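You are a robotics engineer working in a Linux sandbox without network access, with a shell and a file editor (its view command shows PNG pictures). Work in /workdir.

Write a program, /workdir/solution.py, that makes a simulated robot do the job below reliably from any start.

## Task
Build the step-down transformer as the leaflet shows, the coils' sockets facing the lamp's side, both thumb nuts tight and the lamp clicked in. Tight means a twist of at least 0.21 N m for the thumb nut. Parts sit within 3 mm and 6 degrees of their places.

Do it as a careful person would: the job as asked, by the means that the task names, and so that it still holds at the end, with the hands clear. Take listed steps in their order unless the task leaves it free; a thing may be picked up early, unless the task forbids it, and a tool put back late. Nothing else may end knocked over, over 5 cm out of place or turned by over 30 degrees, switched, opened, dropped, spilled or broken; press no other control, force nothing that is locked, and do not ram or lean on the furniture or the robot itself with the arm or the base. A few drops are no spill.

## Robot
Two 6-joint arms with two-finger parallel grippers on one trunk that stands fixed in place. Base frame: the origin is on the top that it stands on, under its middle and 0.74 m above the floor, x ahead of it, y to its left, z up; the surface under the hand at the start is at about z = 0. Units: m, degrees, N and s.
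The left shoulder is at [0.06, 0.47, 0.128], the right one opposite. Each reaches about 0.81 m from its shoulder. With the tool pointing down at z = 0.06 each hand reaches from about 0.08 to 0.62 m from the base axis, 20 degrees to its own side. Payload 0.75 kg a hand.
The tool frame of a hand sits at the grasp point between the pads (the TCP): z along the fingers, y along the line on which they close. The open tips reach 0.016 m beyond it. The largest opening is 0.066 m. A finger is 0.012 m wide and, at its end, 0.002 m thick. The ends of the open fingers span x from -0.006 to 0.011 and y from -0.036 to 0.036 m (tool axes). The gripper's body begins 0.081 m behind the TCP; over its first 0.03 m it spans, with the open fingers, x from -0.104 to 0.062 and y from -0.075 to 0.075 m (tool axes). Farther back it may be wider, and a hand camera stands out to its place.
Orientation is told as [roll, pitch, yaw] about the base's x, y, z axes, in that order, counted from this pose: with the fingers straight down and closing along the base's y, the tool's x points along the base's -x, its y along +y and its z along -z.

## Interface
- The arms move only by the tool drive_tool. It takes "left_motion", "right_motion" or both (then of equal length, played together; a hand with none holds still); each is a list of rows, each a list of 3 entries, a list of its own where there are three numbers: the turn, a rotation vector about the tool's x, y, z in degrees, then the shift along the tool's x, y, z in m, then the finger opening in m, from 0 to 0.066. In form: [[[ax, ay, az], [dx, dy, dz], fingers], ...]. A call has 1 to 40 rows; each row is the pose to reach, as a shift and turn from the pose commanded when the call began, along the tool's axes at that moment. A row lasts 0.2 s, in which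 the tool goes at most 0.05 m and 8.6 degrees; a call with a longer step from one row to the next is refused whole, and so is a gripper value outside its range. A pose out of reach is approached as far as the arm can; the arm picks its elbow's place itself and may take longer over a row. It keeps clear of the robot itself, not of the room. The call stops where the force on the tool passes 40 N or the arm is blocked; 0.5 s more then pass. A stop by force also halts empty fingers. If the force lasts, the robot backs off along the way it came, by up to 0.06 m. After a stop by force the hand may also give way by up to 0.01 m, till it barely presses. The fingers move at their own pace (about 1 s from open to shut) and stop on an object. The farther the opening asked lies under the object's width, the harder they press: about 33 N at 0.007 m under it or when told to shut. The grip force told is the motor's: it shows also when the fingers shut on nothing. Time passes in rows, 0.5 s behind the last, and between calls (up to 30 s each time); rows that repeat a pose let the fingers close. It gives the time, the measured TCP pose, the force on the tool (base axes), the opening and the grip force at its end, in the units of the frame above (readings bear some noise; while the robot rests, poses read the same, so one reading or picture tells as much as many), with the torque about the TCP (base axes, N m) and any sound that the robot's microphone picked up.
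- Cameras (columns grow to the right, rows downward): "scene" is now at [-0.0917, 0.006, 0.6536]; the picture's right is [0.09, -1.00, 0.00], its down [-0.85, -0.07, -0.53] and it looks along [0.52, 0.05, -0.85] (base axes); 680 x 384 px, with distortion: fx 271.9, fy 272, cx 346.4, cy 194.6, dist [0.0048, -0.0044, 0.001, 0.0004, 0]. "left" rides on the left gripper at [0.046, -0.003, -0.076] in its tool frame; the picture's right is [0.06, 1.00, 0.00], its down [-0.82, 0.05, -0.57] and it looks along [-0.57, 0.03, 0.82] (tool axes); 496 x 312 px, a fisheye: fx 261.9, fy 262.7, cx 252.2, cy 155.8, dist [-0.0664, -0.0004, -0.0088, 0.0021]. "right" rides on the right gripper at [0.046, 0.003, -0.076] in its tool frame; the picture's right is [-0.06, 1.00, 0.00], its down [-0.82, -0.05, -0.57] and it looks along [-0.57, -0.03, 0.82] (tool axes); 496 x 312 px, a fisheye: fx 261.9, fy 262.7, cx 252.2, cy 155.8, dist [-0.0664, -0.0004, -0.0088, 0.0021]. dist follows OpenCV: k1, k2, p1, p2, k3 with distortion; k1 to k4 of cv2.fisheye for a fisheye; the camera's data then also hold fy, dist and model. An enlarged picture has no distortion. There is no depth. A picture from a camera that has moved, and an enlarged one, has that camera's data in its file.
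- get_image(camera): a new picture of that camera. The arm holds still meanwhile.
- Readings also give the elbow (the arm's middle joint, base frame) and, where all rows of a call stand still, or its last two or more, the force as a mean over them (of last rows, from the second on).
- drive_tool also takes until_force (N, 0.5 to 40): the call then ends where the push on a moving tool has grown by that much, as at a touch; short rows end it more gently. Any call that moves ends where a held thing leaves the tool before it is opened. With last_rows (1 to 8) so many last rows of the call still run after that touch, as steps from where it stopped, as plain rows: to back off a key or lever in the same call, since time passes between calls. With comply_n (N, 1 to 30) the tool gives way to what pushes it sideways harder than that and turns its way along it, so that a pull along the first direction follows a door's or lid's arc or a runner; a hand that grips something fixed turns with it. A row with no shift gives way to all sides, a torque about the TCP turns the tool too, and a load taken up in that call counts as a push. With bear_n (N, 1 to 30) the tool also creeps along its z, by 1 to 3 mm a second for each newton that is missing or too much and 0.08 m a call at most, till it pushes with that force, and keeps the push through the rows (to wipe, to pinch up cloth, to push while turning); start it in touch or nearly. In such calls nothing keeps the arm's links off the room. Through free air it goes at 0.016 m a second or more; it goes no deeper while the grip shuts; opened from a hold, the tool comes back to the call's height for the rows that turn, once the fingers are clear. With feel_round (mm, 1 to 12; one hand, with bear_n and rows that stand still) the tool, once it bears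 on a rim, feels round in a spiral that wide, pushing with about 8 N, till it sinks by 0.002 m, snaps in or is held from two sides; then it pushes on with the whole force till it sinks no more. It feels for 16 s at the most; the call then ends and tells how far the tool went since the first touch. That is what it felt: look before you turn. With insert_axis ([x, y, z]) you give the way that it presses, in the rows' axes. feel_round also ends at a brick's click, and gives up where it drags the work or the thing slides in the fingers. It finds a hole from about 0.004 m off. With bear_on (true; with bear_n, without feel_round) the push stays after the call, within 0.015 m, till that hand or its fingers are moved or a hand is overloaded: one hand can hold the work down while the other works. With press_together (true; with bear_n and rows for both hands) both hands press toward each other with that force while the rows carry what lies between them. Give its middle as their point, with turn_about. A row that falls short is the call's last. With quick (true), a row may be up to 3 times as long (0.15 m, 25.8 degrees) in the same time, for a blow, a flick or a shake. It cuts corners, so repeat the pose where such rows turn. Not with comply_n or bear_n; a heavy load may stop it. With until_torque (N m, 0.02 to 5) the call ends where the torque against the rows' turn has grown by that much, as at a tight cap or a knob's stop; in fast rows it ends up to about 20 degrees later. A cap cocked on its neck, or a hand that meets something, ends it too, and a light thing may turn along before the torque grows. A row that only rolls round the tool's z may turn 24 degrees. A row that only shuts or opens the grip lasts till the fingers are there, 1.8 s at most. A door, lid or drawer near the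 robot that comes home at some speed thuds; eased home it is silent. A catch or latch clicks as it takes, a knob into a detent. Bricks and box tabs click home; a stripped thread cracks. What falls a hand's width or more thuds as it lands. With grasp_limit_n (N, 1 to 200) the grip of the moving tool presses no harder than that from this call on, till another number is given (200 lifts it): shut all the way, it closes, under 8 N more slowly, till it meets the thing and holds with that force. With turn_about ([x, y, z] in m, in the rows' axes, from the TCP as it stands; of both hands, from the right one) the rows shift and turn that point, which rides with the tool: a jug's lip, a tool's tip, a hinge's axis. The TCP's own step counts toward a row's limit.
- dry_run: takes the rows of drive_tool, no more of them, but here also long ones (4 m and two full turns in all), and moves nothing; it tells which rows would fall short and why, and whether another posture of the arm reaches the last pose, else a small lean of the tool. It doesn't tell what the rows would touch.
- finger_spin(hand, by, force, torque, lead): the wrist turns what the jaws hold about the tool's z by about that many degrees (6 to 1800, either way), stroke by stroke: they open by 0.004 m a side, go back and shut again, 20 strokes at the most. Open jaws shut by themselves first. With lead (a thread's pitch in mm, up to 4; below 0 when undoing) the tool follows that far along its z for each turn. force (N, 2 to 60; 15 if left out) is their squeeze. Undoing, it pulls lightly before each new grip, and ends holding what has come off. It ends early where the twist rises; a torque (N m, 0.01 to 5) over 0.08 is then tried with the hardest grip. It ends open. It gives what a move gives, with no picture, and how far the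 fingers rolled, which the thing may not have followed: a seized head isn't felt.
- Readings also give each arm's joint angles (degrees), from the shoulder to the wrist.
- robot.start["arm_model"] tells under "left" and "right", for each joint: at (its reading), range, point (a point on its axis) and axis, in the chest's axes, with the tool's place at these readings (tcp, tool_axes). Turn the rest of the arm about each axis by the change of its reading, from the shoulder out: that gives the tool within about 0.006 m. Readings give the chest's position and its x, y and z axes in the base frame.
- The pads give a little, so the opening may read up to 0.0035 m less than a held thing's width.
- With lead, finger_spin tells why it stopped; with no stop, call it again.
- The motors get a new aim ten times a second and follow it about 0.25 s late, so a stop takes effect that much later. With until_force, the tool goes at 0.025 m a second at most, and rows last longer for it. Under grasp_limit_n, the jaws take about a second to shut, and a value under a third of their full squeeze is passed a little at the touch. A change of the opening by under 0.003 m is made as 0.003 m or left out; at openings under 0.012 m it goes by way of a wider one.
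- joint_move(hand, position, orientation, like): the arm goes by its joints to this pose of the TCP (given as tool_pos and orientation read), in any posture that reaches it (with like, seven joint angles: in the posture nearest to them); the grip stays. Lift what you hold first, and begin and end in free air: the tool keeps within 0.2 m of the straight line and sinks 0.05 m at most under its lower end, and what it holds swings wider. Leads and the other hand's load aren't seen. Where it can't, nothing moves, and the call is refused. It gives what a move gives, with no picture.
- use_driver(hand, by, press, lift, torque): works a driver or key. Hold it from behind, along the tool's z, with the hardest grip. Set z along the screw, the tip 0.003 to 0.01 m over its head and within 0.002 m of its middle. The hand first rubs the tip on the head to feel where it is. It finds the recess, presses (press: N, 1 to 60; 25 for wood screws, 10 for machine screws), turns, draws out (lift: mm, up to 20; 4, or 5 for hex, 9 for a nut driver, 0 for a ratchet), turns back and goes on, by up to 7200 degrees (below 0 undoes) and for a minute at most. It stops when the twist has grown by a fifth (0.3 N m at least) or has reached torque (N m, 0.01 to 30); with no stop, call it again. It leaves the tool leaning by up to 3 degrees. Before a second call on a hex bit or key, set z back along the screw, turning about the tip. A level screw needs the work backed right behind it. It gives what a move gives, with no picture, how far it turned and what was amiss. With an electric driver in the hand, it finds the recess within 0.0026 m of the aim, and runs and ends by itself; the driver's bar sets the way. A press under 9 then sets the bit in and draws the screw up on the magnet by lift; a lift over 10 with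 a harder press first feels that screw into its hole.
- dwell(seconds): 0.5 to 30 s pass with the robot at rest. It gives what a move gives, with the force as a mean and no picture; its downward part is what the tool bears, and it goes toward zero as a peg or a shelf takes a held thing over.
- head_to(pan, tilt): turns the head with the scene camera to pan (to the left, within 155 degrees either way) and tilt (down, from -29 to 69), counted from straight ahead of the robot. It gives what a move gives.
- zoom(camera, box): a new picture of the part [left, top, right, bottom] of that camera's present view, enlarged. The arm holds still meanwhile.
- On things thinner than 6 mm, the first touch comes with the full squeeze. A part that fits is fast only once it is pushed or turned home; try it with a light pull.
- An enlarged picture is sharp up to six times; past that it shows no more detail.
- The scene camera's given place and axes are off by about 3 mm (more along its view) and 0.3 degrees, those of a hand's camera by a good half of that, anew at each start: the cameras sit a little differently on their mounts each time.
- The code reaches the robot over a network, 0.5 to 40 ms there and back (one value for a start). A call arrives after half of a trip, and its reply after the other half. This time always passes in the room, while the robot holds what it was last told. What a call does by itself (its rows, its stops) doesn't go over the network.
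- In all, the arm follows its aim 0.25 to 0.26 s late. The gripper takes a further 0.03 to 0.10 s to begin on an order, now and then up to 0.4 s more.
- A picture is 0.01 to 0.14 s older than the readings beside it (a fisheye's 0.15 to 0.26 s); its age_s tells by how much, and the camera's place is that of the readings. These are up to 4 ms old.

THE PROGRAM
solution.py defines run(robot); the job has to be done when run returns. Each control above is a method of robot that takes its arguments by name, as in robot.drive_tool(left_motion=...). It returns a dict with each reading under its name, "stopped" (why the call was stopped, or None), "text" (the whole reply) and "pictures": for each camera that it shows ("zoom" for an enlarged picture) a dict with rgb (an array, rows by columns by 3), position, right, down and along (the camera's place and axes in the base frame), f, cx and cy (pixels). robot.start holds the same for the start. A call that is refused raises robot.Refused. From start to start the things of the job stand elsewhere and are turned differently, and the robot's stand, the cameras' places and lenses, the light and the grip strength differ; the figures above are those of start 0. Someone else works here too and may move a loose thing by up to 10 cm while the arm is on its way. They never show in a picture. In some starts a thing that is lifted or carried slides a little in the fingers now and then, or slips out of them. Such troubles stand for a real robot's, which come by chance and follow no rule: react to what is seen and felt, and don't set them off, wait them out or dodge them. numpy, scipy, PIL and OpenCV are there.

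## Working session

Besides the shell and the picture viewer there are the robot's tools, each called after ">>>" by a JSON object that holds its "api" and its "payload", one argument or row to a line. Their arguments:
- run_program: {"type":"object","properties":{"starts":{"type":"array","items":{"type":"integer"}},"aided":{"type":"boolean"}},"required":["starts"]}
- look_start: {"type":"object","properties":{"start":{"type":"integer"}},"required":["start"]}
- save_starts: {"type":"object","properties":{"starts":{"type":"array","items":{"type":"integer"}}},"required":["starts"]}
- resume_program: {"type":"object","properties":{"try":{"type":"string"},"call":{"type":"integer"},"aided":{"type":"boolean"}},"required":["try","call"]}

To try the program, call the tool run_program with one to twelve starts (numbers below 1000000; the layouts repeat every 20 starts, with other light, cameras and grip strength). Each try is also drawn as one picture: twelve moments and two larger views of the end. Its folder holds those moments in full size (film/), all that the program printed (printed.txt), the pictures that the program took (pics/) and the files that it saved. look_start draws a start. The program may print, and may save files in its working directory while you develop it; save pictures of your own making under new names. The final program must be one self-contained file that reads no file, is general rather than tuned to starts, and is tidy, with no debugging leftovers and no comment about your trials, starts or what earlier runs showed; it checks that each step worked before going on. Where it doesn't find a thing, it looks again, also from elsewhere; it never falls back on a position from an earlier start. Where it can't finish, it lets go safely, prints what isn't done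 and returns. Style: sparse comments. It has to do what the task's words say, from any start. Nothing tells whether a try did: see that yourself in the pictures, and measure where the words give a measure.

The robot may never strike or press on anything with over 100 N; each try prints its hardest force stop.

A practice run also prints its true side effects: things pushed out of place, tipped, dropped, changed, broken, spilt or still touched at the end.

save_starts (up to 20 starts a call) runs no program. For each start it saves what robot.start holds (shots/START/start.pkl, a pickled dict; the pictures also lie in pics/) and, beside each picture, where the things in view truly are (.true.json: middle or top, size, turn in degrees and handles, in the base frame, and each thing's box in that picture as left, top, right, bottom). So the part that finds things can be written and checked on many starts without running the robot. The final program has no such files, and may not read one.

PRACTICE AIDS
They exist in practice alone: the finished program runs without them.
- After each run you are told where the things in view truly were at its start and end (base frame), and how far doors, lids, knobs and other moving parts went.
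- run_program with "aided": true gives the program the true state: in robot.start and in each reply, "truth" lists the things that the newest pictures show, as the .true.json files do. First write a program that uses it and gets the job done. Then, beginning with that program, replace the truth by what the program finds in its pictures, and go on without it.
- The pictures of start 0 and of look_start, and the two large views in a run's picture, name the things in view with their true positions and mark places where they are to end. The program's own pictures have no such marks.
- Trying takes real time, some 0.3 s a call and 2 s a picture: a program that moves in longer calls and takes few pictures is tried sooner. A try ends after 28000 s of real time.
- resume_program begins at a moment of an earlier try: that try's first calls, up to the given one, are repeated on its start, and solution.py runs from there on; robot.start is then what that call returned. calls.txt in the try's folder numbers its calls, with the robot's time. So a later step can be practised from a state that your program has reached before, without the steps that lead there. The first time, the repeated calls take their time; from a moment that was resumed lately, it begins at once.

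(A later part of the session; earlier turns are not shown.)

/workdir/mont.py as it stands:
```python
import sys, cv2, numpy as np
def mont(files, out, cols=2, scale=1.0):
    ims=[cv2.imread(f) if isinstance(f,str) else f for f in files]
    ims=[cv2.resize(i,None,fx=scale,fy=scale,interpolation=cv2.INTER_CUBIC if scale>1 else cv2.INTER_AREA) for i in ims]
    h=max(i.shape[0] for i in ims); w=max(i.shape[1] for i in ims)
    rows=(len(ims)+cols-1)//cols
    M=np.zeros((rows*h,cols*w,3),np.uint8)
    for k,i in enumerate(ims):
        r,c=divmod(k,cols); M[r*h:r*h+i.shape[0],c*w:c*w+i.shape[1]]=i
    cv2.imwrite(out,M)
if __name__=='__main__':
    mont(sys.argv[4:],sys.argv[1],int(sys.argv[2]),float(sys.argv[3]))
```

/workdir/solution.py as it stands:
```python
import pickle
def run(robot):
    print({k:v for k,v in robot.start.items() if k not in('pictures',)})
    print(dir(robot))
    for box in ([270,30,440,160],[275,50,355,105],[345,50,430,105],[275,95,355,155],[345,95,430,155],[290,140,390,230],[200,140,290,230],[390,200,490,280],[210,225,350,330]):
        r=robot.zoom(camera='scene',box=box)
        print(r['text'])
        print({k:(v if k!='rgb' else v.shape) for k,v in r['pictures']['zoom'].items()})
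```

View /workdir/tmp/a.png

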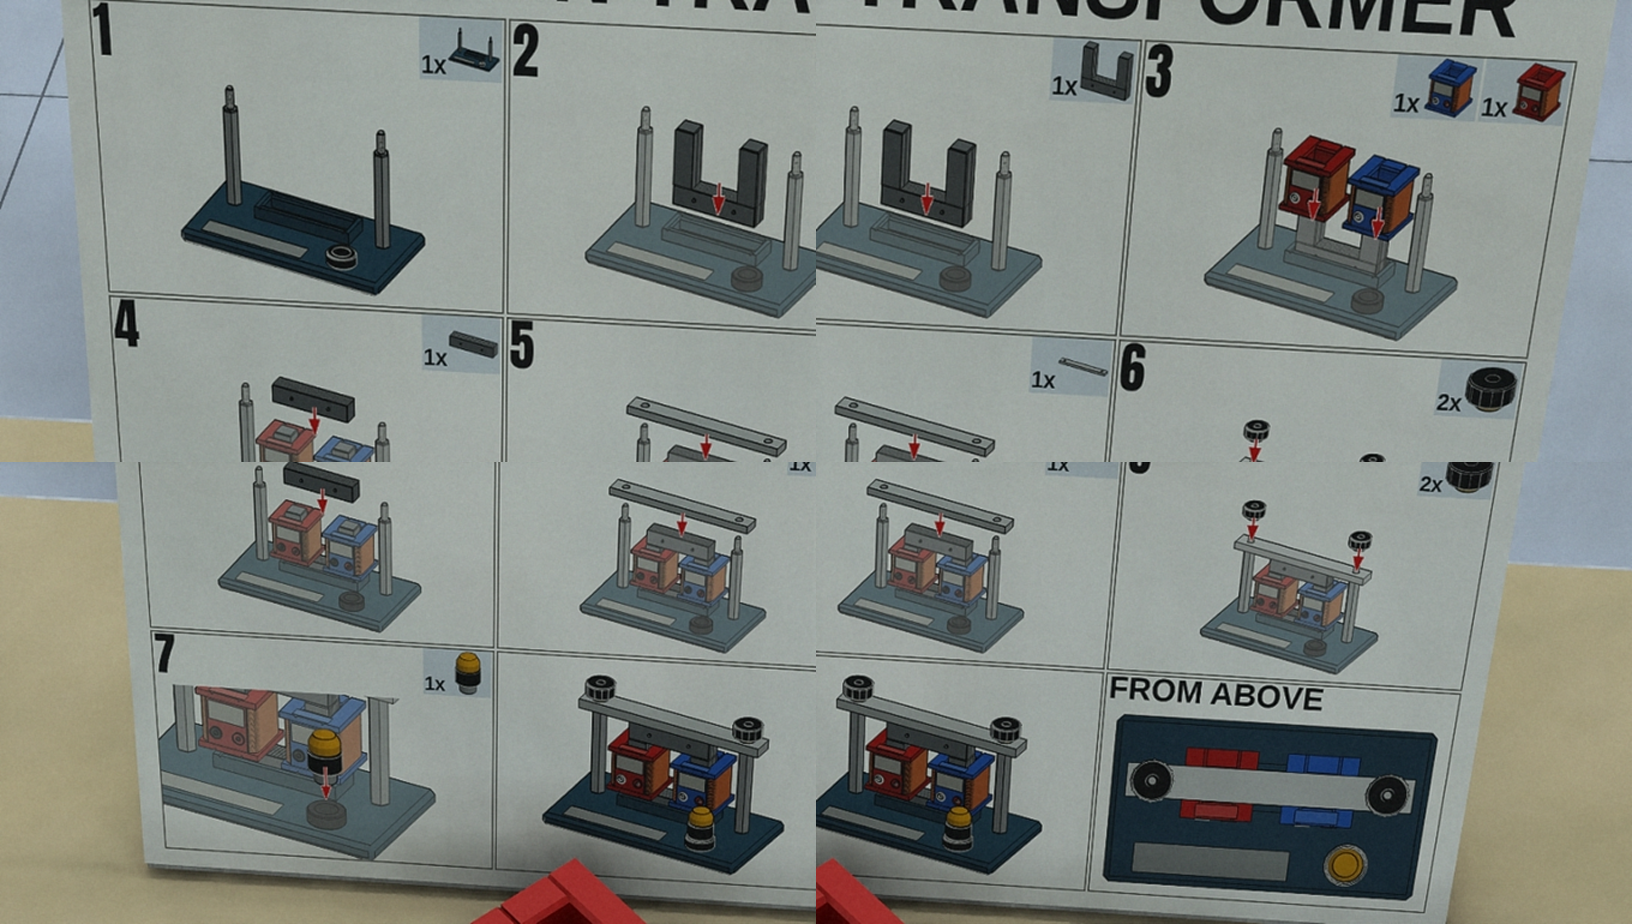

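View /workdir/tmp/b.png

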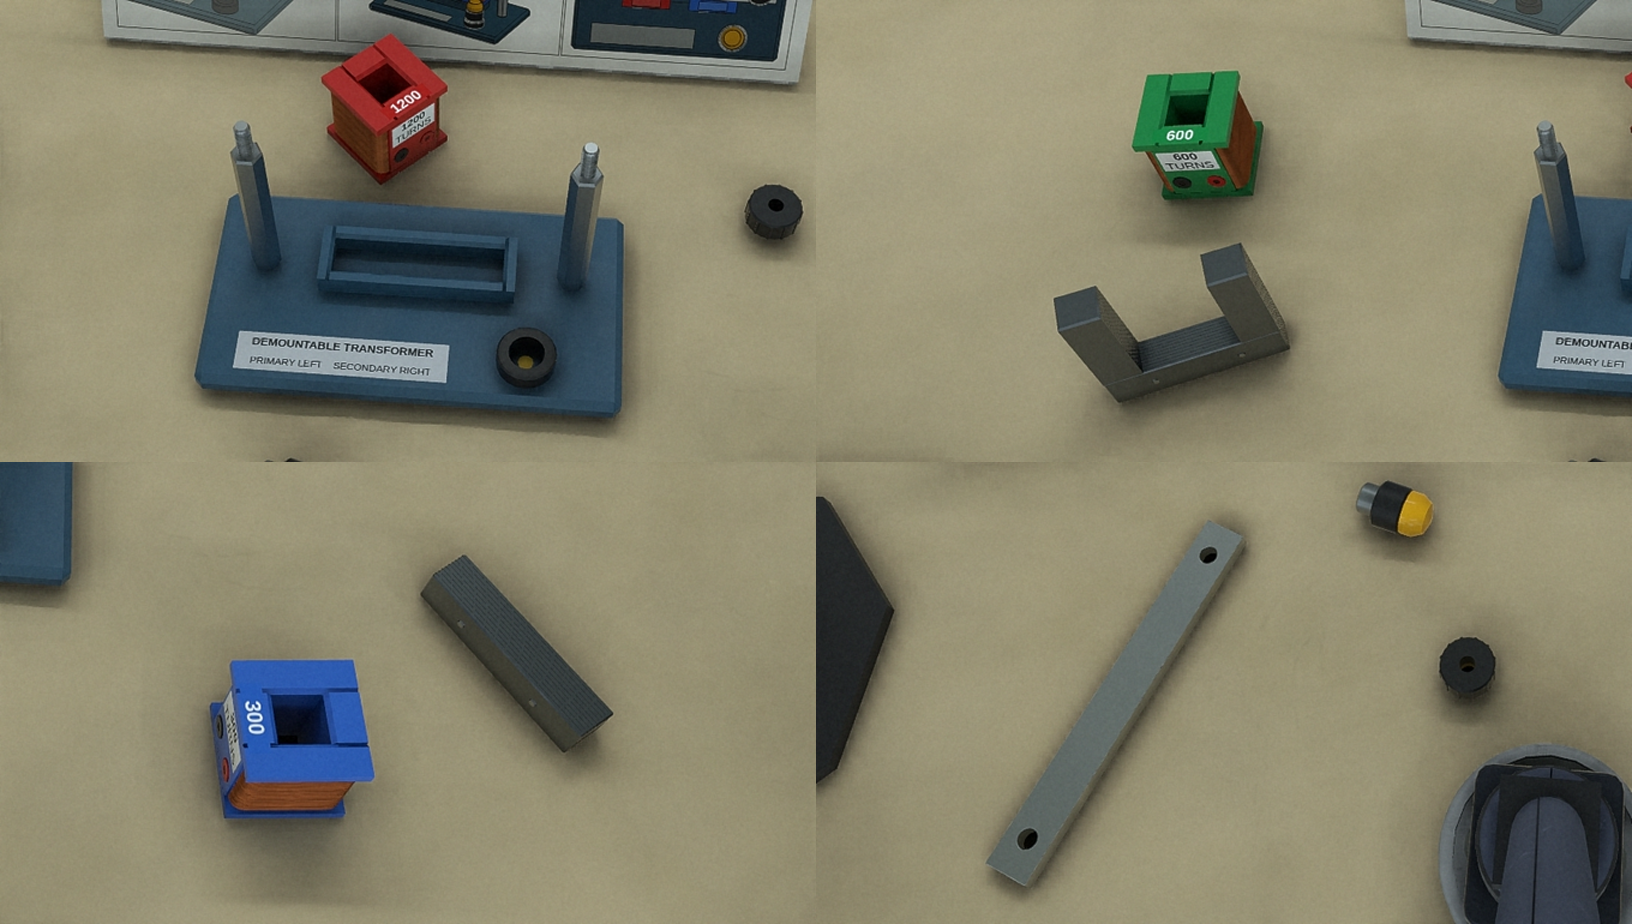

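View /workdir/runs/002_start0/film.png

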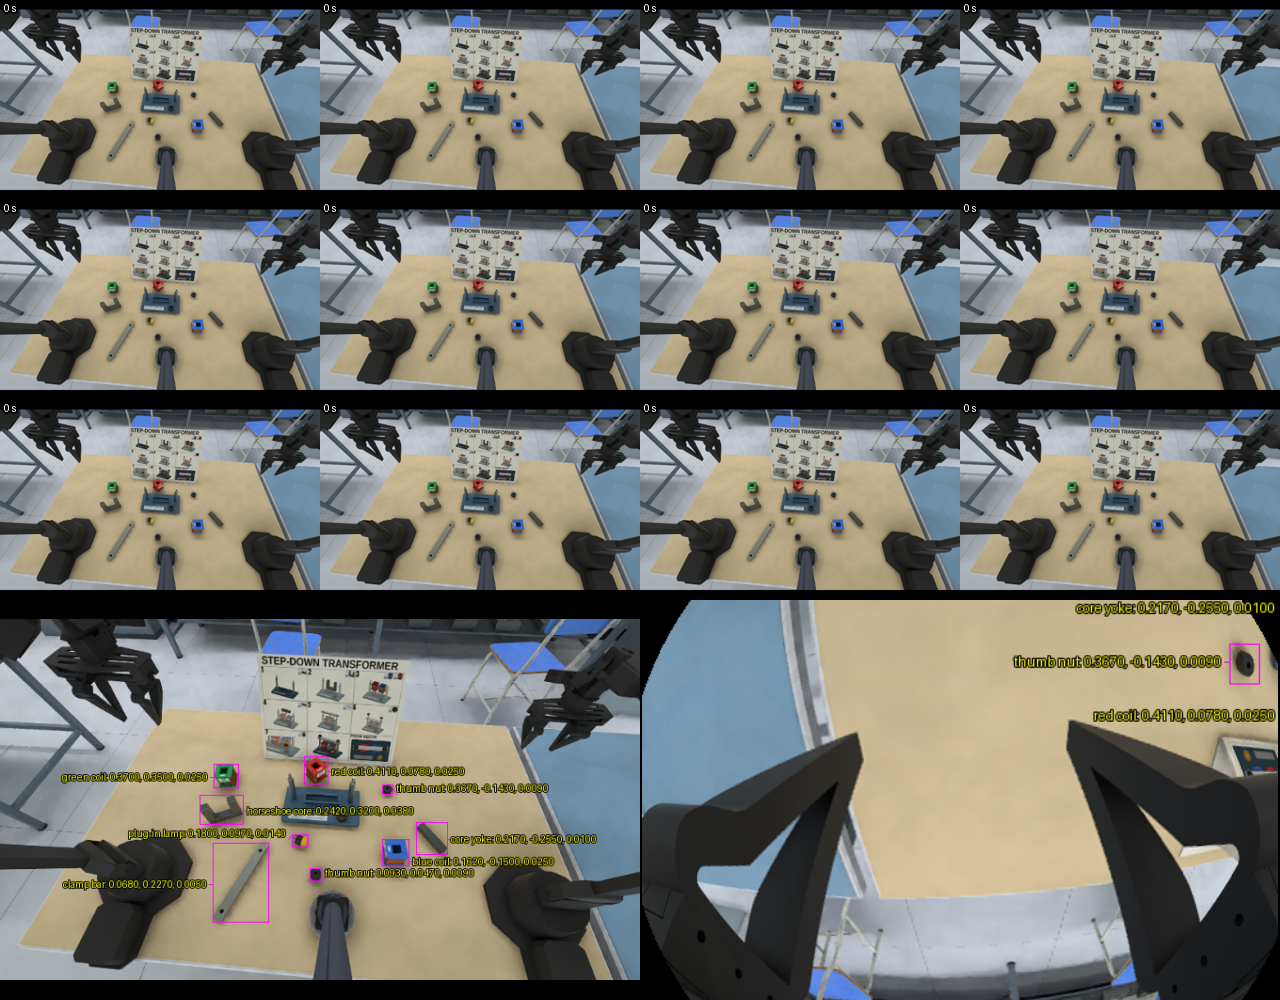

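```bash
cd /workdir; python3 mont.py tmp/a.png 3 0.95 shots/{1,2,3,4,5,6,7,8,9}/pics/000_scene.png; python3 mont.py tmp/b.png 3 0.95 shots/{10,11,12,13,14,15,16,17,18,19}/pics/000_scene.png
python3 - <<'EOF'
import pickle, json
for s in range(20):
    st=pickle.load(open(f'shots/{s}/start.pkl','rb'))
    p=st['pictures']['scene']
    print(s, st['left_tool_pos'], st['right_tool_pos'], st['head pan, tilt'], p['position'], p['f'], st['chest position'], st['arm_model']['left']['point'][1])
    T=json.load(open(f'shots/{s}/pics/000_scene.true.json'))['things']
    print('    ', '; '.join(f"{t['name'].split()[0][:5]} {t['centre'][0]:.2f},{t['centre'][1]:.2f},{t['yaw']:.0f}"+(f" T{t['tilt']}" if t['tilt'] else '') for t in T))
    if s>0:
        sz={t['name']:t['size'] for t in T}
        if sz!=sz0: print(sz)
    else: sz0={t['name']:t['size'] for t in T}
EOF
```

```text
0 [0.2566, 0.3702, 0.3483] [0.3948, -0.4699, 0.2026] [5.0, 58.3] [-0.0917  0.006   0.6536] 271.9 [-0.0001, -0.0001, 0.1278] [0.06, 0.47, 0.0]
     horse 0.24,0.32,-65; red 0.41,0.08,-45; blue 0.16,-0.15,-175; core 0.22,-0.26,-143; clamp 0.07,0.23,-21; thumb 0.37,-0.14,169; thumb 0.09,0.05,-72; plug- 0.18,0.10,-105 T90; green 0.37,0.35,-82
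1 [0.3254, 0.1374, 0.2159] [0.3531, -0.2225, 0.2171] [-1.6, 62.0] [-0.0955 -0.0017  0.649 ] 268.4 [0.0001, -0.0001, 0.128] [0.06, 0.47, 0.0]
     horse 0.10,0.07,133; red 0.30,0.28,140; blue 0.32,-0.34,-51; core 0.26,-0.11,-98; clamp 0.14,0.25,69; thumb 0.15,-0.10,-15; thumb 0.35,-0.19,157; plug- 0.43,-0.21,128 T90; trans 0.29,0.10,-90; leafl 0.56,0.15,-88; green 0.37,0.40,-82
{'horseshoe core': [0.09, 0.02, 0.076], 'red coil': [0.05, 0.05, 0.05], 'blue coil': [0.05, 0.05, 0.05], 'core yoke': [0.09, 0.02, 0.02], 'clamp bar': [0.2, 0.024, 0.01], 'thumb nut': [0.03, 0.03, 0.018], 'plug-in lamp': [0.027, 0.027, 0.043], 'transformer foot': [0.22, 0.12, 0.132], 'leaflet': [0.42, 0.193, 0.265], 'green coil': [0.05, 0.05, 0.05]}
2 [0.3442, 0.0743, 0.2153] [0.3551, -0.2188, 0.217] [-1.2, 60.6] [-0.0941 -0.0013  0.6508] 325.6 [-0.0001, -0.0, 0.1279] [0.06, 0.47, 0.0]
     horse 0.20,0.01,30; red 0.47,0.05,-28; blue 0.18,-0.17,16; core 0.61,-0.29,125; clamp 0.30,0.25,97; thumb 0.28,-0.20,-47; thumb 0.09,-0.20,146; plug- 0.20,-0.09,94 T90; trans 0.34,-0.05,-90; green 0.42,0.25,-82; leafl 0.63,0.00,-89
{'horseshoe core': [0.09, 0.02, 0.076], 'red coil': [0.05, 0.05, 0.05], 'blue coil': [0.05, 0.05, 0.05], 'core yoke': [0.09, 0.02, 0.02], 'clamp bar': [0.2, 0.024, 0.01], 'thumb nut': [0.03, 0.03, 0.018], 'plug-in lamp': [0.027, 0.027, 0.043], 'transformer foot': [0.22, 0.12, 0.132], 'green coil': [0.05, 0.05, 0.05], 'leaflet': [0.42, 0.193, 0.265]}
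3 [0.3367, 0.1047, 0.2156] [0.3167, -0.1549, 0.2168] [1.5, 60.4] [-0.0938  0.0017  0.651 ] 304.0 [0.0, -0.0001, 0.1282] [0.06, 0.47, 0.0]
     horse 0.32,0.23,-174; red 0.12,0.33,-158; blue 0.23,-0.15,152; core 0.45,0.14,117; clamp 0.11,0.15,45; thumb 0.38,-0.17,48; thumb 0.37,-0.30,10; plug- 0.40,-0.11,-39 T90; trans 0.34,0.05,-90; leafl 0.61,0.12,-90; green 0.42,0.35,-82
{'horseshoe core': [0.09, 0.02, 0.076], 'red coil': [0.05, 0.05, 0.05], 'blue coil': [0.05, 0.05, 0.05], 'core yoke': [0.09, 0.02, 0.02], 'clamp bar': [0.2, 0.024, 0.01], 'thumb nut': [0.03, 0.03, 0.018], 'plug-in lamp': [0.027, 0.027, 0.043], 'transformer foot': [0.22, 0.12, 0.132], 'leaflet': [0.42, 0.193, 0.265], 'green coil': [0.05, 0.05, 0.05]}
4 [0.3466, 0.0624, 0.2152] [0.395, -0.2783, 0.2168] [-19.7, 64.2] [-0.1019 -0.0207  0.6469] 288.0 [-0.0001, -0.0, 0.1281] [0.06, 0.47, 0.0]
     horse 0.40,0.16,69; red 0.48,-0.02,77; blue 0.34,-0.28,-130; core 0.26,-0.41,89; clamp 0.24,0.19,41; thumb 0.40,-0.43,136; thumb 0.20,-0.29,28; plug- 0.26,-0.20,166 T90; trans 0.34,-0.05,-90; green 0.42,0.25,-82; leafl 0.63,-0.09,-91
{'horseshoe core': [0.09, 0.02, 0.076], 'red coil': [0.05, 0.05, 0.05], 'blue coil': [0.05, 0.05, 0.05], 'core yoke': [0.09, 0.02, 0.02], 'clamp bar': [0.2, 0.024, 0.01], 'thumb nut': [0.03, 0.03, 0.018], 'plug-in lamp': [0.027, 0.027, 0.043], 'transformer foot': [0.22, 0.12, 0.132], 'green coil': [0.05, 0.05, 0.05], 'leaflet': [0.42, 0.193, 0.265]}
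5 [0.314, 0.1639, 0.2797] [0.3266, -0.1318, 0.2587] [-8.9, 65.6] [-0.1007 -0.0093  0.6454] 293.3 [0.0001, -0.0001, 0.128] [0.06, 0.47, 0.0]
     horse 0.33,0.22,27; red 0.42,-0.04,-49; blue 0.12,-0.21,-48; core 0.33,-0.28,165; clamp 0.03,0.18,35; thumb 0.44,-0.20,-112; thumb 0.32,-0.20,138; plug- 0.18,-0.04,-136 T90; trans 0.29,0.00,-90; green 0.37,0.30,-82; leafl 0.58,0.01,-90
{'horseshoe core': [0.09, 0.02, 0.076], 'red coil': [0.05, 0.05, 0.05], 'blue coil': [0.05, 0.05, 0.05], 'core yoke': [0.09, 0.02, 0.02], 'clamp bar': [0.2, 0.024, 0.01], 'thumb nut': [0.03, 0.03, 0.018], 'plug-in lamp': [0.027, 0.027, 0.043], 'transformer foot': [0.22, 0.12, 0.132], 'green coil': [0.05, 0.05, 0.05], 'leaflet': [0.42, 0.193, 0.265]}
6 [0.3441, 0.0749, 0.2155] [0.3376, -0.2466, 0.259] [6.5, 65.9] [-0.1008  0.0068  0.6451] 254.0 [0.0001, 0.0001, 0.1281] [0.06, 0.47, 0.0]
     horse 0.07,0.19,-67; red -0.02,0.13,-1; blue 0.24,-0.26,-14; core 0.07,-0.19,126; clamp 0.24,0.10,-86; thumb 0.14,-0.28,151; thumb 0.36,-0.25,-82; plug- 0.06,-0.31,-146 T90; leafl 0.43,0.01,-92; trans 0.14,0.00,-90; green 0.22,0.30,-82
{'horseshoe core': [0.09, 0.02, 0.076], 'red coil': [0.05, 0.05, 0.05], 'blue coil': [0.05, 0.05, 0.05], 'core yoke': [0.09, 0.02, 0.02], 'clamp bar': [0.2, 0.024, 0.01], 'thumb nut': [0.03, 0.03, 0.018], 'plug-in lamp': [0.027, 0.027, 0.043], 'leaflet': [0.42, 0.193, 0.265], 'transformer foot': [0.22, 0.12, 0.132], 'green coil': [0.05, 0.05, 0.05]}
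7 [0.3319, 0.1182, 0.216] [0.3555, -0.2178, 0.217] [7.4, 65.3] [-0.1002  0.0078  0.6457] 294.7 [0.0002, 0.0001, 0.1279] [0.06, 0.47, 0.0]
     horse 0.41,0.07,-151; red 0.17,0.08,165; blue 0.39,-0.34,-40; core 0.14,-0.03,-169; clamp 0.18,0.26,-46; thumb 0.54,-0.21,-110; thumb 0.37,-0.19,-13; plug- 0.26,-0.17,62 T90; trans 0.29,0.05,-90; leafl 0.58,0.10,-91; green 0.37,0.35,-82
{'horseshoe core': [0.09, 0.02, 0.076], 'red coil': [0.05, 0.05, 0.05], 'blue coil': [0.05, 0.05, 0.05], 'core yoke': [0.09, 0.02, 0.02], 'clamp bar': [0.2, 0.024, 0.01], 'thumb nut': [0.03, 0.03, 0.018], 'plug-in lamp': [0.027, 0.027, 0.043], 'transformer foot': [0.22, 0.12, 0.132], 'leaflet': [0.42, 0.193, 0.265], 'green coil': [0.05, 0.05, 0.05]}
8 [0.3735, 0.1868, 0.2172] [0.3356, -0.1058, 0.216] [-0.6, 61.2] [-0.0948 -0.0007  0.6501] 327.1 [-0.0, 0.0001, 0.1279] [0.06, 0.47, 0.0]
     horse 0.33,0.29,-66; red 0.45,0.21,-111; blue 0.20,-0.31,-133; core 0.12,-0.04,-143; clamp 0.14,0.28,87; thumb 0.46,-0.05,-26; thumb 0.36,-0.26,-76; plug- 0.45,0.06,-105 T90; trans 0.34,0.05,-90; green 0.42,0.35,-82; leafl 0.62,0.05,-90
{'horseshoe core': [0.09, 0.02, 0.076], 'red coil': [0.05, 0.05, 0.05], 'blue coil': [0.05, 0.05, 0.05], 'core yoke': [0.09, 0.02, 0.02], 'clamp bar': [0.2, 0.024, 0.01], 'thumb nut': [0.03, 0.03, 0.018], 'plug-in lamp': [0.027, 0.027, 0.043], 'transformer foot': [0.22, 0.12, 0.132], 'green coil': [0.05, 0.05, 0.05], 'leaflet': [0.42, 0.193, 0.265]}
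9 [0.3043, 0.2876, 0.3099] [0.287, -0.0093, 0.2151] [9.4, 54.9] [-0.0888  0.0118  0.6577] 247.3 [-0.0001, -0.0, 0.1279] [0.06, 0.47, 0.0]
     horse 0.30,0.22,-155; red 0.12,0.17,43; blue 0.16,-0.10,22; core 0.26,-0.17,-27; clamp 0.19,0.33,-171; thumb 0.26,-0.35,176; thumb 0.43,-0.10,-126; plug- 0.53,-0.20,-111 T90; trans 0.29,0.05,-90; green 0.37,0.35,-82; leafl 0.56,0.17,-90
{'horseshoe core': [0.09, 0.02, 0.076], 'red coil': [0.05, 0.05, 0.05], 'blue coil': [0.05, 0.05, 0.05], 'core yoke': [0.09, 0.02, 0.02], 'clamp bar': [0.2, 0.024, 0.01], 'thumb nut': [0.03, 0.03, 0.018], 'plug-in lamp': [0.027, 0.027, 0.043], 'transformer foot': [0.22, 0.12, 0.132], 'green coil': [0.05, 0.05, 0.05], 'leaflet': [0.42, 0.193, 0.265]}
10 [0.3511, 0.2269, 0.217] [0.3327, -0.114, 0.2162] [8.8, 64.6] [-0.0995  0.0094  0.6464] 246.2 [0.0, -0.0, 0.1282] [0.06, 0.47, 0.0]
     horse 0.14,0.07,-87; red 0.29,0.26,123; blue 0.14,-0.07,97; core 0.36,0.12,58; clamp 0.05,0.25,77; thumb 0.23,-0.27,124; thumb 0.40,-0.22,71; plug- 0.26,-0.16,-127 T90; green 0.32,0.35,-82; leafl 0.53,0.07,-90; trans 0.24,0.05,-90
{'horseshoe core': [0.09, 0.02, 0.076], 'red coil': [0.05, 0.05, 0.05], 'blue coil': [0.05, 0.05, 0.05], 'core yoke': [0.09, 0.02, 0.02], 'clamp bar': [0.2, 0.024, 0.01], 'thumb nut': [0.03, 0.03, 0.018], 'plug-in lamp': [0.027, 0.027, 0.043], 'green coil': [0.05, 0.05, 0.05], 'leaflet': [0.42, 0.193, 0.265], 'transformer foot': [0.22, 0.12, 0.132]}
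11 [0.3053, 0.1801, 0.2886] [0.3464, -0.0598, 0.2153] [0.2, 68.1] [-1.032e-01  3.000e-04  6.429e-01] 242.8 [0.0, -0.0002, 0.1279] [0.06, 0.47, 0.0]
     horse 0.21,0.06,-160; red 0.39,0.23,98; blue 0.16,-0.08,146; core 0.40,-0.28,16; clamp 0.10,0.27,-134; thumb 0.44,-0.08,-160; thumb 0.16,-0.17,96; plug- 0.38,-0.10,-16 T90; trans 0.34,0.05,-90; leafl 0.63,0.01,-88; green 0.42,0.35,-82
{'horseshoe core': [0.09, 0.02, 0.076], 'red coil': [0.05, 0.05, 0.05], 'blue coil': [0.05, 0.05, 0.05], 'core yoke': [0.09, 0.02, 0.02], 'clamp bar': [0.2, 0.024, 0.01], 'thumb nut': [0.03, 0.03, 0.018], 'plug-in lamp': [0.027, 0.027, 0.043], 'transformer foot': [0.22, 0.12, 0.132], 'leaflet': [0.42, 0.193, 0.265], 'green coil': [0.05, 0.05, 0.05]}
12 [0.3251, 0.1402, 0.2506] [0.3153, -0.1592, 0.2493] [-5.2, 61.1] [-0.0949 -0.0058  0.6502] 258.9 [-0.0, -0.0001, 0.1279] [0.06, 0.47, 0.0]
     horse 0.28,0.24,60; red 0.41,0.15,116; blue 0.20,-0.09,-30; core 0.30,-0.24,-23; clamp 0.15,0.15,80; thumb 0.43,-0.23,-18; thumb 0.38,-0.23,-87; plug- 0.24,0.08,-132 T90; trans 0.34,-0.05,-90; green 0.42,0.25,-82; leafl 0.61,-0.06,-87
{'horseshoe core': [0.09, 0.02, 0.076], 'red coil': [0.05, 0.05, 0.05], 'blue coil': [0.05, 0.05, 0.05], 'core yoke': [0.09, 0.02, 0.02], 'clamp bar': [0.2, 0.024, 0.01], 'thumb nut': [0.03, 0.03, 0.018], 'plug-in lamp': [0.027, 0.027, 0.043], 'transformer foot': [0.22, 0.12, 0.132], 'green coil': [0.05, 0.05, 0.05], 'leaflet': [0.42, 0.193, 0.265]}
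13 [0.3205, 0.1484, 0.2369] [0.374, -0.1834, 0.2165] [-0.2, 61.5] [-9.510e-02 -2.000e-04  6.498e-01] 277.9 [0.0, -0.0001, 0.1279] [0.06, 0.47, 0.0]
     horse 0.30,0.26,-43; red 0.41,-0.07,114; blue 0.44,-0.23,-125; core 0.26,-0.14,41; clamp 0.17,0.28,57; thumb 0.08,-0.03,143; thumb 0.24,-0.34,-77; plug- 0.17,0.14,-147 T90; trans 0.29,0.05,-90; leafl 0.58,0.06,-91; green 0.37,0.35,-82
{'horseshoe core': [0.09, 0.02, 0.076], 'red coil': [0.05, 0.05, 0.05], 'blue coil': [0.05, 0.05, 0.05], 'core yoke': [0.09, 0.02, 0.02], 'clamp bar': [0.2, 0.024, 0.01], 'thumb nut': [0.03, 0.03, 0.018], 'plug-in lamp': [0.027, 0.027, 0.043], 'transformer foot': [0.22, 0.12, 0.132], 'leaflet': [0.42, 0.193, 0.265], 'green coil': [0.05, 0.05, 0.05]}
14 [0.3446, 0.0722, 0.2151] [0.3064, -0.1758, 0.2615] [5.7, 66.2] [-0.1011  0.006   0.6448] 291.7 [0.0, -0.0, 0.1279] [0.06, 0.47, 0.0]
     horse 0.22,-0.01,-52; red 0.35,0.13,24; blue 0.47,-0.16,96; core 0.41,-0.33,138; clamp 0.23,0.26,114; thumb 0.26,-0.24,-175; thumb 0.49,-0.37,-66; plug- 0.21,-0.13,139 T90; trans 0.34,-0.05,-90; green 0.42,0.25,-82; leafl 0.62,-0.01,-90
{'horseshoe core': [0.09, 0.02, 0.076], 'red coil': [0.05, 0.05, 0.05], 'blue coil': [0.05, 0.05, 0.05], 'core yoke': [0.09, 0.02, 0.02], 'clamp bar': [0.2, 0.024, 0.01], 'thumb nut': [0.03, 0.03, 0.018], 'plug-in lamp': [0.027, 0.027, 0.043], 'transformer foot': [0.22, 0.12, 0.132], 'green coil': [0.05, 0.05, 0.05], 'leaflet': [0.42, 0.193, 0.265]}
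15 [0.3323, 0.1183, 0.2159] [0.3219, -0.1415, 0.2169] [7.8, 51.5] [-0.0851  0.0104  0.6621] 263.0 [0.0, 0.0001, 0.1281] [0.06, 0.47, 0.0]
     horse 0.41,0.09,91; red 0.37,0.23,97; blue 0.35,-0.25,-119; core 0.26,-0.33,90; clamp 0.21,0.27,-137; thumb 0.27,-0.21,16; thumb 0.16,-0.12,170; plug- 0.15,0.03,5 T90; trans 0.29,0.00,-90; green 0.37,0.30,-82; leafl 0.57,0.05,-92
{'horseshoe core': [0.09, 0.02, 0.076], 'red coil': [0.05, 0.05, 0.05], 'blue coil': [0.05, 0.05, 0.05], 'core yoke': [0.09, 0.02, 0.02], 'clamp bar': [0.2, 0.024, 0.01], 'thumb nut': [0.03, 0.03, 0.018], 'plug-in lamp': [0.027, 0.027, 0.043], 'transformer foot': [0.22, 0.12, 0.132], 'green coil': [0.05, 0.05, 0.05], 'leaflet': [0.42, 0.193, 0.265]}
16 [0.3643, 0.2033, 0.2171] [0.3439, -0.0719, 0.2152] [5.2, 63.2] [-0.0973  0.0057  0.6479] 296.1 [0.0002, 0.0, 0.1278] [0.06, 0.47, 0.0]
     horse 0.29,0.31,-166; red 0.42,0.25,-104; blue 0.39,-0.16,120; core 0.09,0.07,-85; clamp 0.09,0.29,-157; thumb 0.31,-0.12,120; thumb 0.33,-0.33,168; plug- 0.16,0.04,101 T90; trans 0.29,0.10,-90; leafl 0.58,0.11,-91; green 0.37,0.40,-82
{'horseshoe core': [0.09, 0.02, 0.076], 'red coil': [0.05, 0.05, 0.05], 'blue coil': [0.05, 0.05, 0.05], 'core yoke': [0.09, 0.02, 0.02], 'clamp bar': [0.2, 0.024, 0.01], 'thumb nut': [0.03, 0.03, 0.018], 'plug-in lamp': [0.027, 0.027, 0.043], 'transformer foot': [0.22, 0.12, 0.132], 'leaflet': [0.42, 0.193, 0.265], 'green coil': [0.05, 0.05, 0.05]}
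17 [0.3416, 0.0853, 0.2154] [0.3631, -0.205, 0.2173] [2.4, 62.8] [-0.0966  0.0027  0.6484] 268.2 [-0.0, -0.0, 0.1281] [0.06, 0.47, 0.0]
     horse 0.09,0.07,169; red 0.44,0.12,159; blue 0.13,-0.18,-172; core 0.17,-0.34,17; clamp 0.26,0.28,140; thumb 0.37,-0.23,-107; thumb 0.37,-0.29,161; plug- 0.31,-0.33,-109 T90; trans 0.34,-0.05,-90; green 0.42,0.25,-82; leafl 0.62,-0.02,-93
{'horseshoe core': [0.09, 0.02, 0.076], 'red coil': [0.05, 0.05, 0.05], 'blue coil': [0.05, 0.05, 0.05], 'core yoke': [0.09, 0.02, 0.02], 'clamp bar': [0.2, 0.024, 0.01], 'thumb nut': [0.03, 0.03, 0.018], 'plug-in lamp': [0.027, 0.027, 0.043], 'transformer foot': [0.22, 0.12, 0.132], 'green coil': [0.05, 0.05, 0.05], 'leaflet': [0.42, 0.193, 0.265]}
18 [0.3265, 0.1336, 0.2165] [0.2708, -0.0981, 0.2671] [14.2, 62.9] [-0.0986  0.0155  0.6484] 292.1 [0.0, 0.0001, 0.128] [0.06, 0.47, 0.0]
     horse 0.10,0.06,-83; red 0.45,0.20,-94; blue 0.18,-0.10,71; core 0.39,-0.13,114; clamp 0.22,0.28,-38; thumb 0.28,-0.36,-165; thumb 0.49,-0.23,115; plug- 0.18,0.09,-145 T90; trans 0.34,0.05,-90; green 0.42,0.35,-82; leafl 0.61,0.06,-91
{'horseshoe core': [0.09, 0.02, 0.076], 'red coil': [0.05, 0.05, 0.05], 'blue coil': [0.05, 0.05, 0.05], 'core yoke': [0.09, 0.02, 0.02], 'clamp bar': [0.2, 0.024, 0.01], 'thumb nut': [0.03, 0.03, 0.018], 'plug-in lamp': [0.027, 0.027, 0.043], 'transformer foot': [0.22, 0.12, 0.132], 'green coil': [0.05, 0.05, 0.05], 'leaflet': [0.42, 0.193, 0.265]}
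19 [0.3716, 0.1902, 0.2164] [0.2755, -0.0816, 0.2157] [14.1, 61.9] [-0.0975  0.0158  0.6494] 320.8 [0.0001, 0.0001, 0.1278] [0.06, 0.47, 0.0]
     horse 0.46,0.09,55; red 0.36,0.23,34; blue 0.15,-0.12,-175; core 0.48,-0.26,-61; clamp 0.24,0.29,-92; thumb 0.40,-0.28,165; thumb 0.31,-0.16,-19; plug- 0.22,-0.05,-116 T90; trans 0.34,0.05,-90; green 0.42,0.35,-82; leafl 0.61,0.08,-90
{'horseshoe core': [0.09, 0.02, 0.076], 'red coil': [0.05, 0.05, 0.05], 'blue coil': [0.05, 0.05, 0.05], 'core yoke': [0.09, 0.02, 0.02], 'clamp bar': [0.2, 0.024, 0.01], 'thumb nut': [0.03, 0.03, 0.018], 'plug-in lamp': [0.027, 0.027, 0.043], 'transformer foot': [0.22, 0.12, 0.132], 'green coil': [0.05, 0.05, 0.05], 'leaflet': [0.42, 0.193, 0.265]}
```

View /workdir/tmp/a.png

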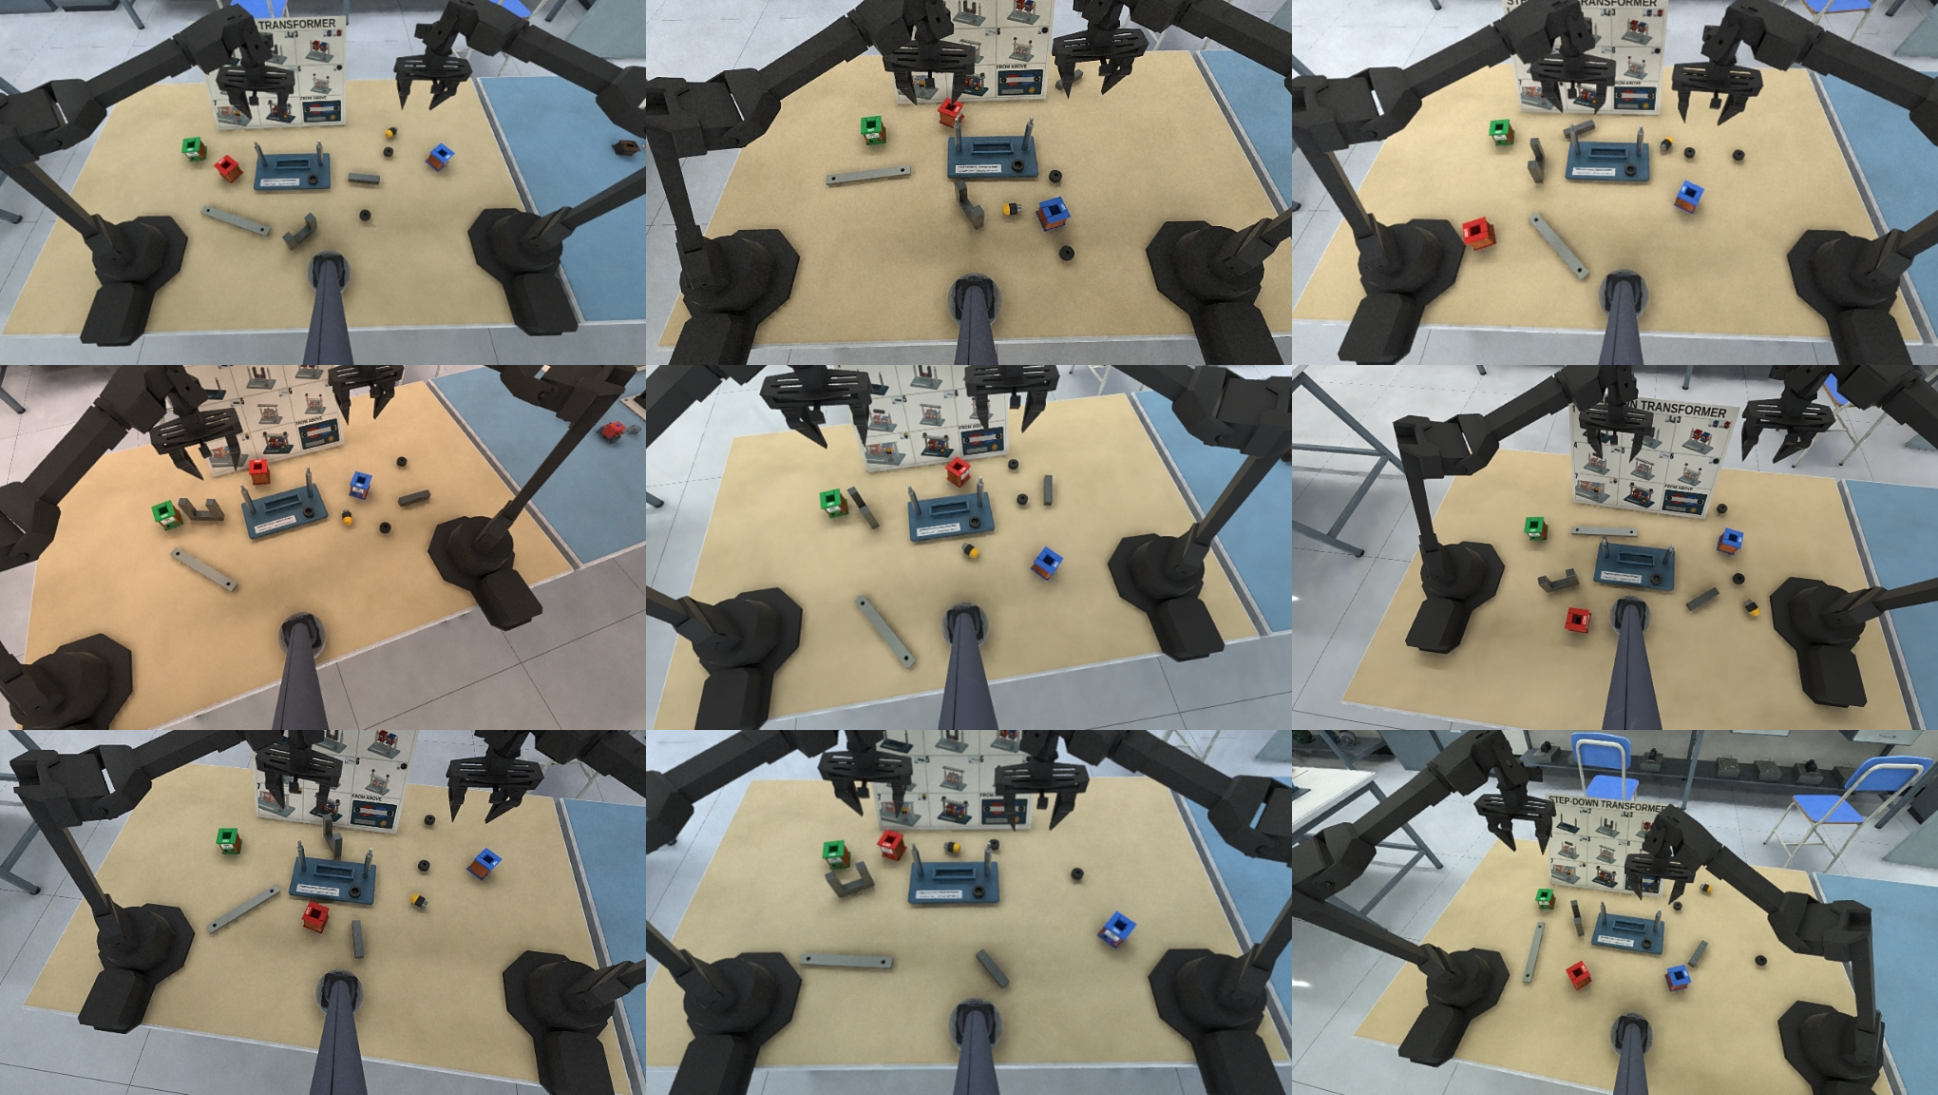

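View /workdir/tmp/b.png

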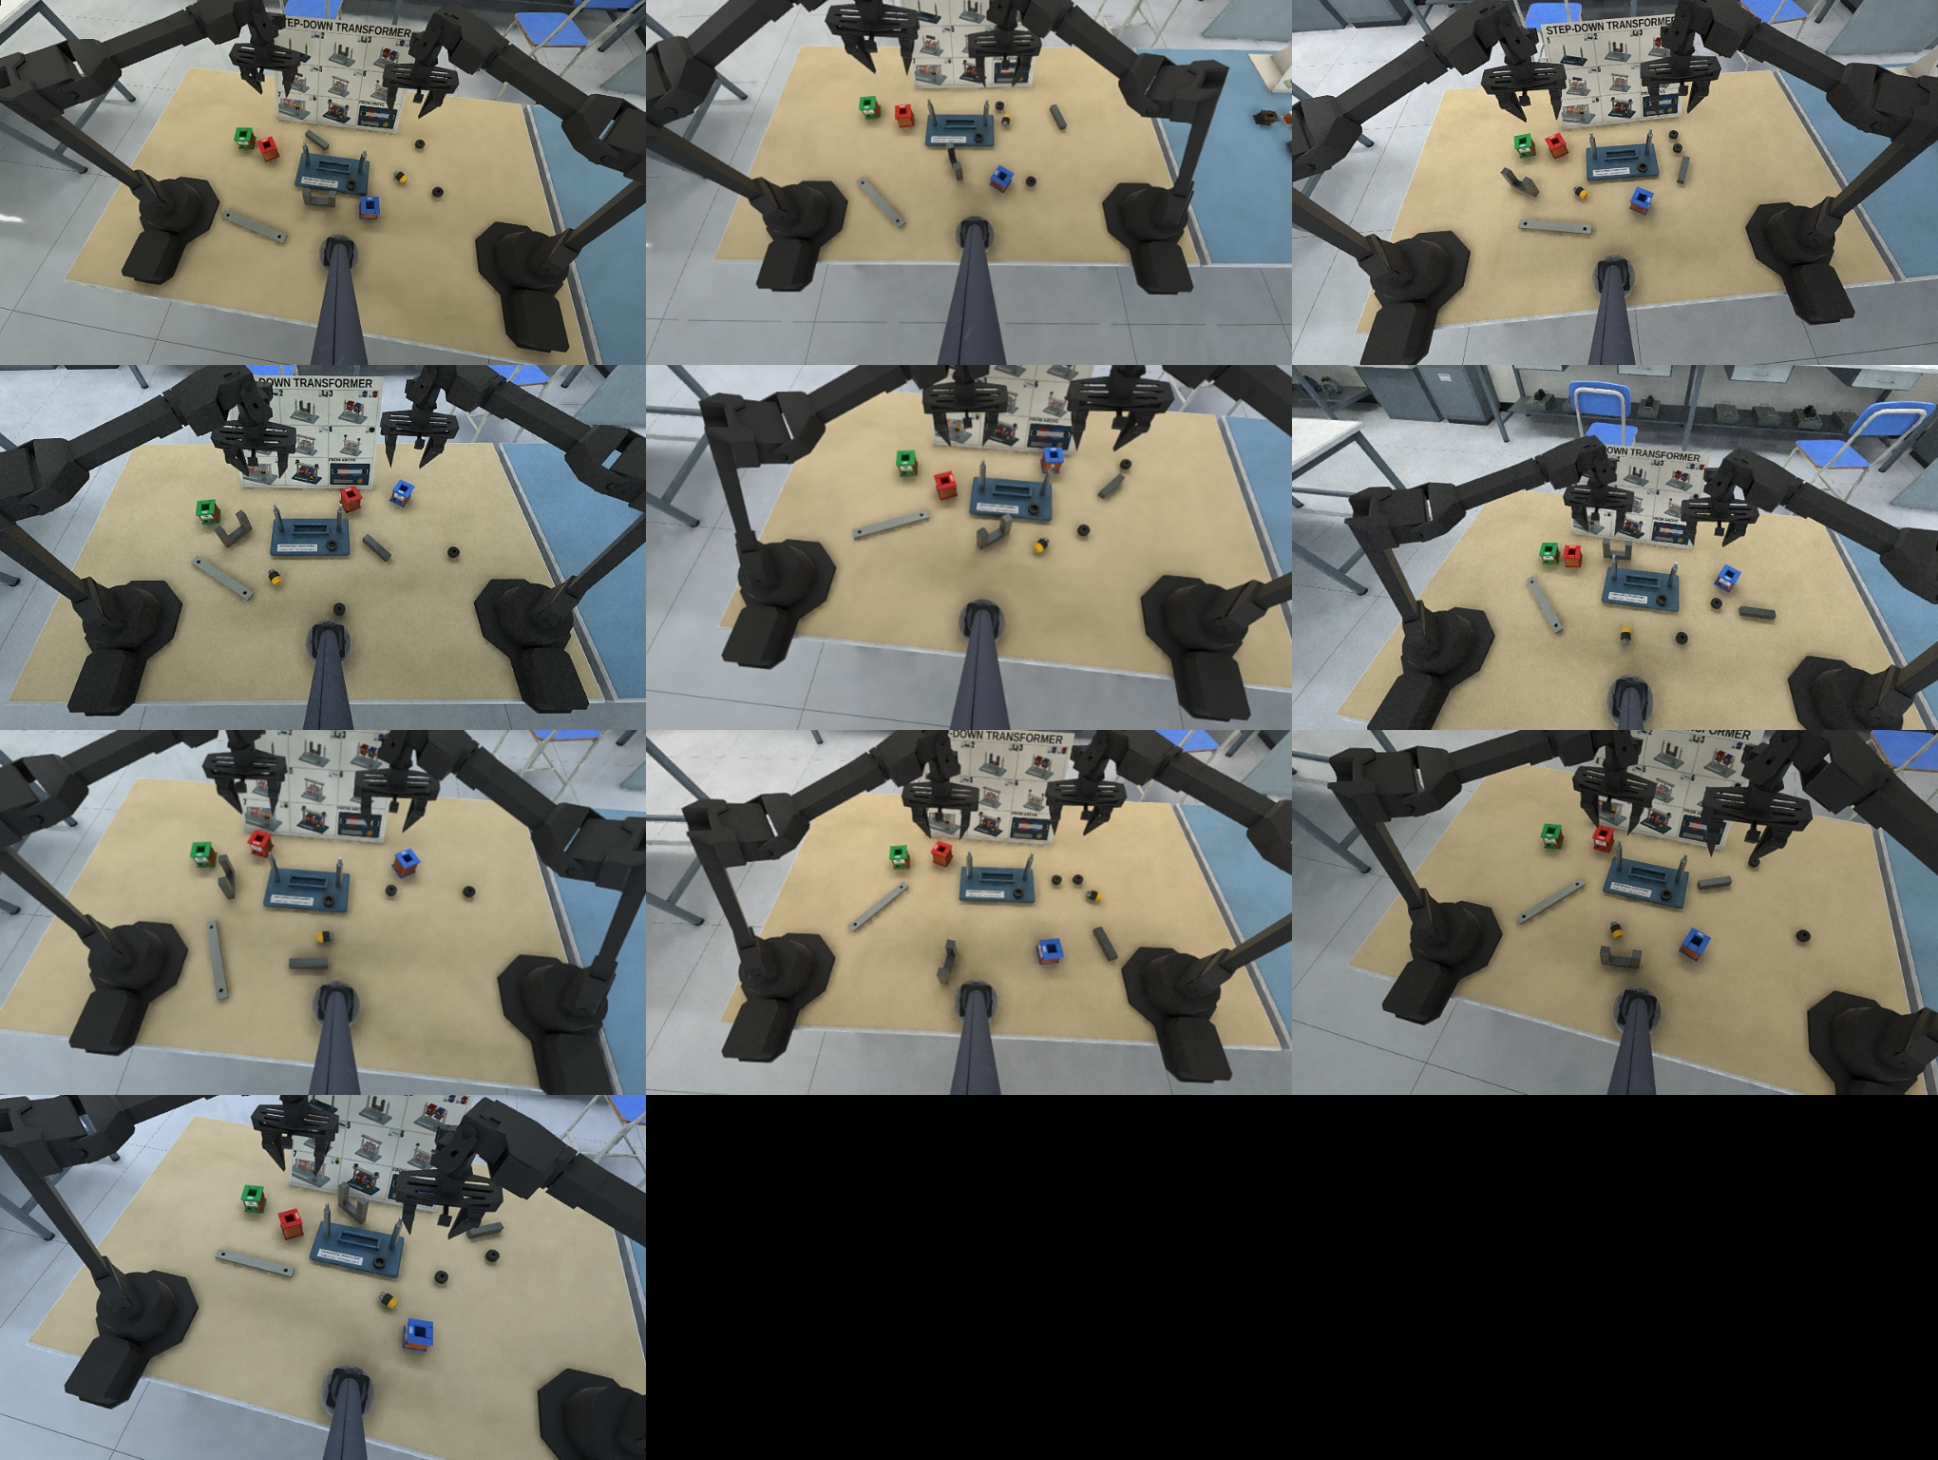

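```bash
cd /workdir; cat > explib.py <<'EOF'
import pickle, time
import numpy as np
from scipy.spatial.transform import Rotation as Rot
R0=np.diag([-1.,1,-1])
def rpy(r,p,y): return Rot.from_euler('xyz',[r,p,y],degrees=True).as_matrix()@R0
class Exp:
    def __init__(s,robot):
        s.r=robot; s.last=dict(robot.start); s.log=[]; s.gap={'left':0.066,'right':0.066}
        s.cmd={h:s.read(h) for h in('left','right')}
    def read(s,h):
        return np.array(s.last[h+'_tool_pos']), rpy(*s.last[h+'_orientation'])
    def call(s,name,tag=None,**k):
        t=time.time()
        r=getattr(s.r,name)(**k)
        s.last.update({a:b for a,b in r.items()})
        s.log.append((name,tag,k,dict(s.last),{h:(c[0].copy(),c[1].copy()) for h,c in s.cmd.items()},time.time()-t))
        return r
    def save(s):
        L=[]
        for e in s.log:
            d=dict(e[3]); 
            if 'pictures' in d: d['pictures']={k:{a:b for a,b in v.items() if a!='rgb'} for k,v in d['pictures'].items()}
            L.append((e[0],e[1],e[2],d,e[4],e[5]))
        pickle.dump(L,open('log.pkl','wb'))
    def go(s,h,p=None,R=None,gap=None,step=0.03,tag=None,hold=0,**k):
        p0,Ra=s.cmd[h]
        p=p0 if p is None else np.array(p,float); R=Ra if R is None else R
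        if gap is not None: s.gap[h]=gap
        d=Ra.T@(p-p0); w=Rot.from_matrix(Ra.T@R).as_rotvec(degrees=True)
        n=max(1,int(np.ceil(max(np.linalg.norm(d)/step,np.linalg.norm(w)/7))))
        rows=[[list(w*i/n),list(d*i/n),s.gap[h]] for i in range(1,n+1)]
        rows+=[rows[-1]]*hold
        s.cmd[h]=(p,R)
        r=s.call('drive_tool',tag=tag,**{h+'_motion':rows},**k)
        q,Q=s.read(h)
        print(len(s.log),tag or '',h,'cmd',np.round(p*1000,1),'err',np.round((q-p)*1000,1),np.round(Rot.from_matrix(Q@R.T).as_rotvec(degrees=True),1),'F',s.last[h+'_wrist_force'],'gap',s.last[h+'_finger_gap'],r['stopped'] or '')
        return r
EOF
cat > e1.py <<'EOF'
def run(robot):
    e=Exp(robot)
    e.cmd={h:(e.cmd[h][0],rpy(0,0,0)) for h in e.cmd}
    r=e.go('right',[0.30,-0.40,0.25])
    print(r['text']); print(r.keys(), r['pictures'].keys() if 'pictures' in r else None)
    e.go('left',[0.25,0.10,0.22])
    p=np.array([0.25,0.10,0.22])
    for ax in range(3):
        for d in (1,2,3,4,6,8,7,6,5,4,2,0):
            q=p.copy(); q[ax]+=d/1000
            e.go('left',q)
    for P,o in (([0.25,0.10,0.19],(0,0,0)),([0.29,0.08,0.2],(0,0,90)),([0.29,0.12,0.2],(0,0,-90)),([0.18,0.10,0.14],(0,-15,0))):
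        e.go('left',P,rpy(*o))
        r=e.call('get_image',camera='left'); print(r['text'])
        r=e.call('zoom',camera='left',box=[124,40,372,196]); print(r['text'], {k:v for k,v in r['pictures']['zoom'].items() if k!='rgb'})
        r=e.call('get_image',camera='scene')
    print([ (l[0],round(l[5],2)) for l in e.log])
    e.save()
EOF
cat explib.py e1.py > solution.py
```

```text
(no output)
```

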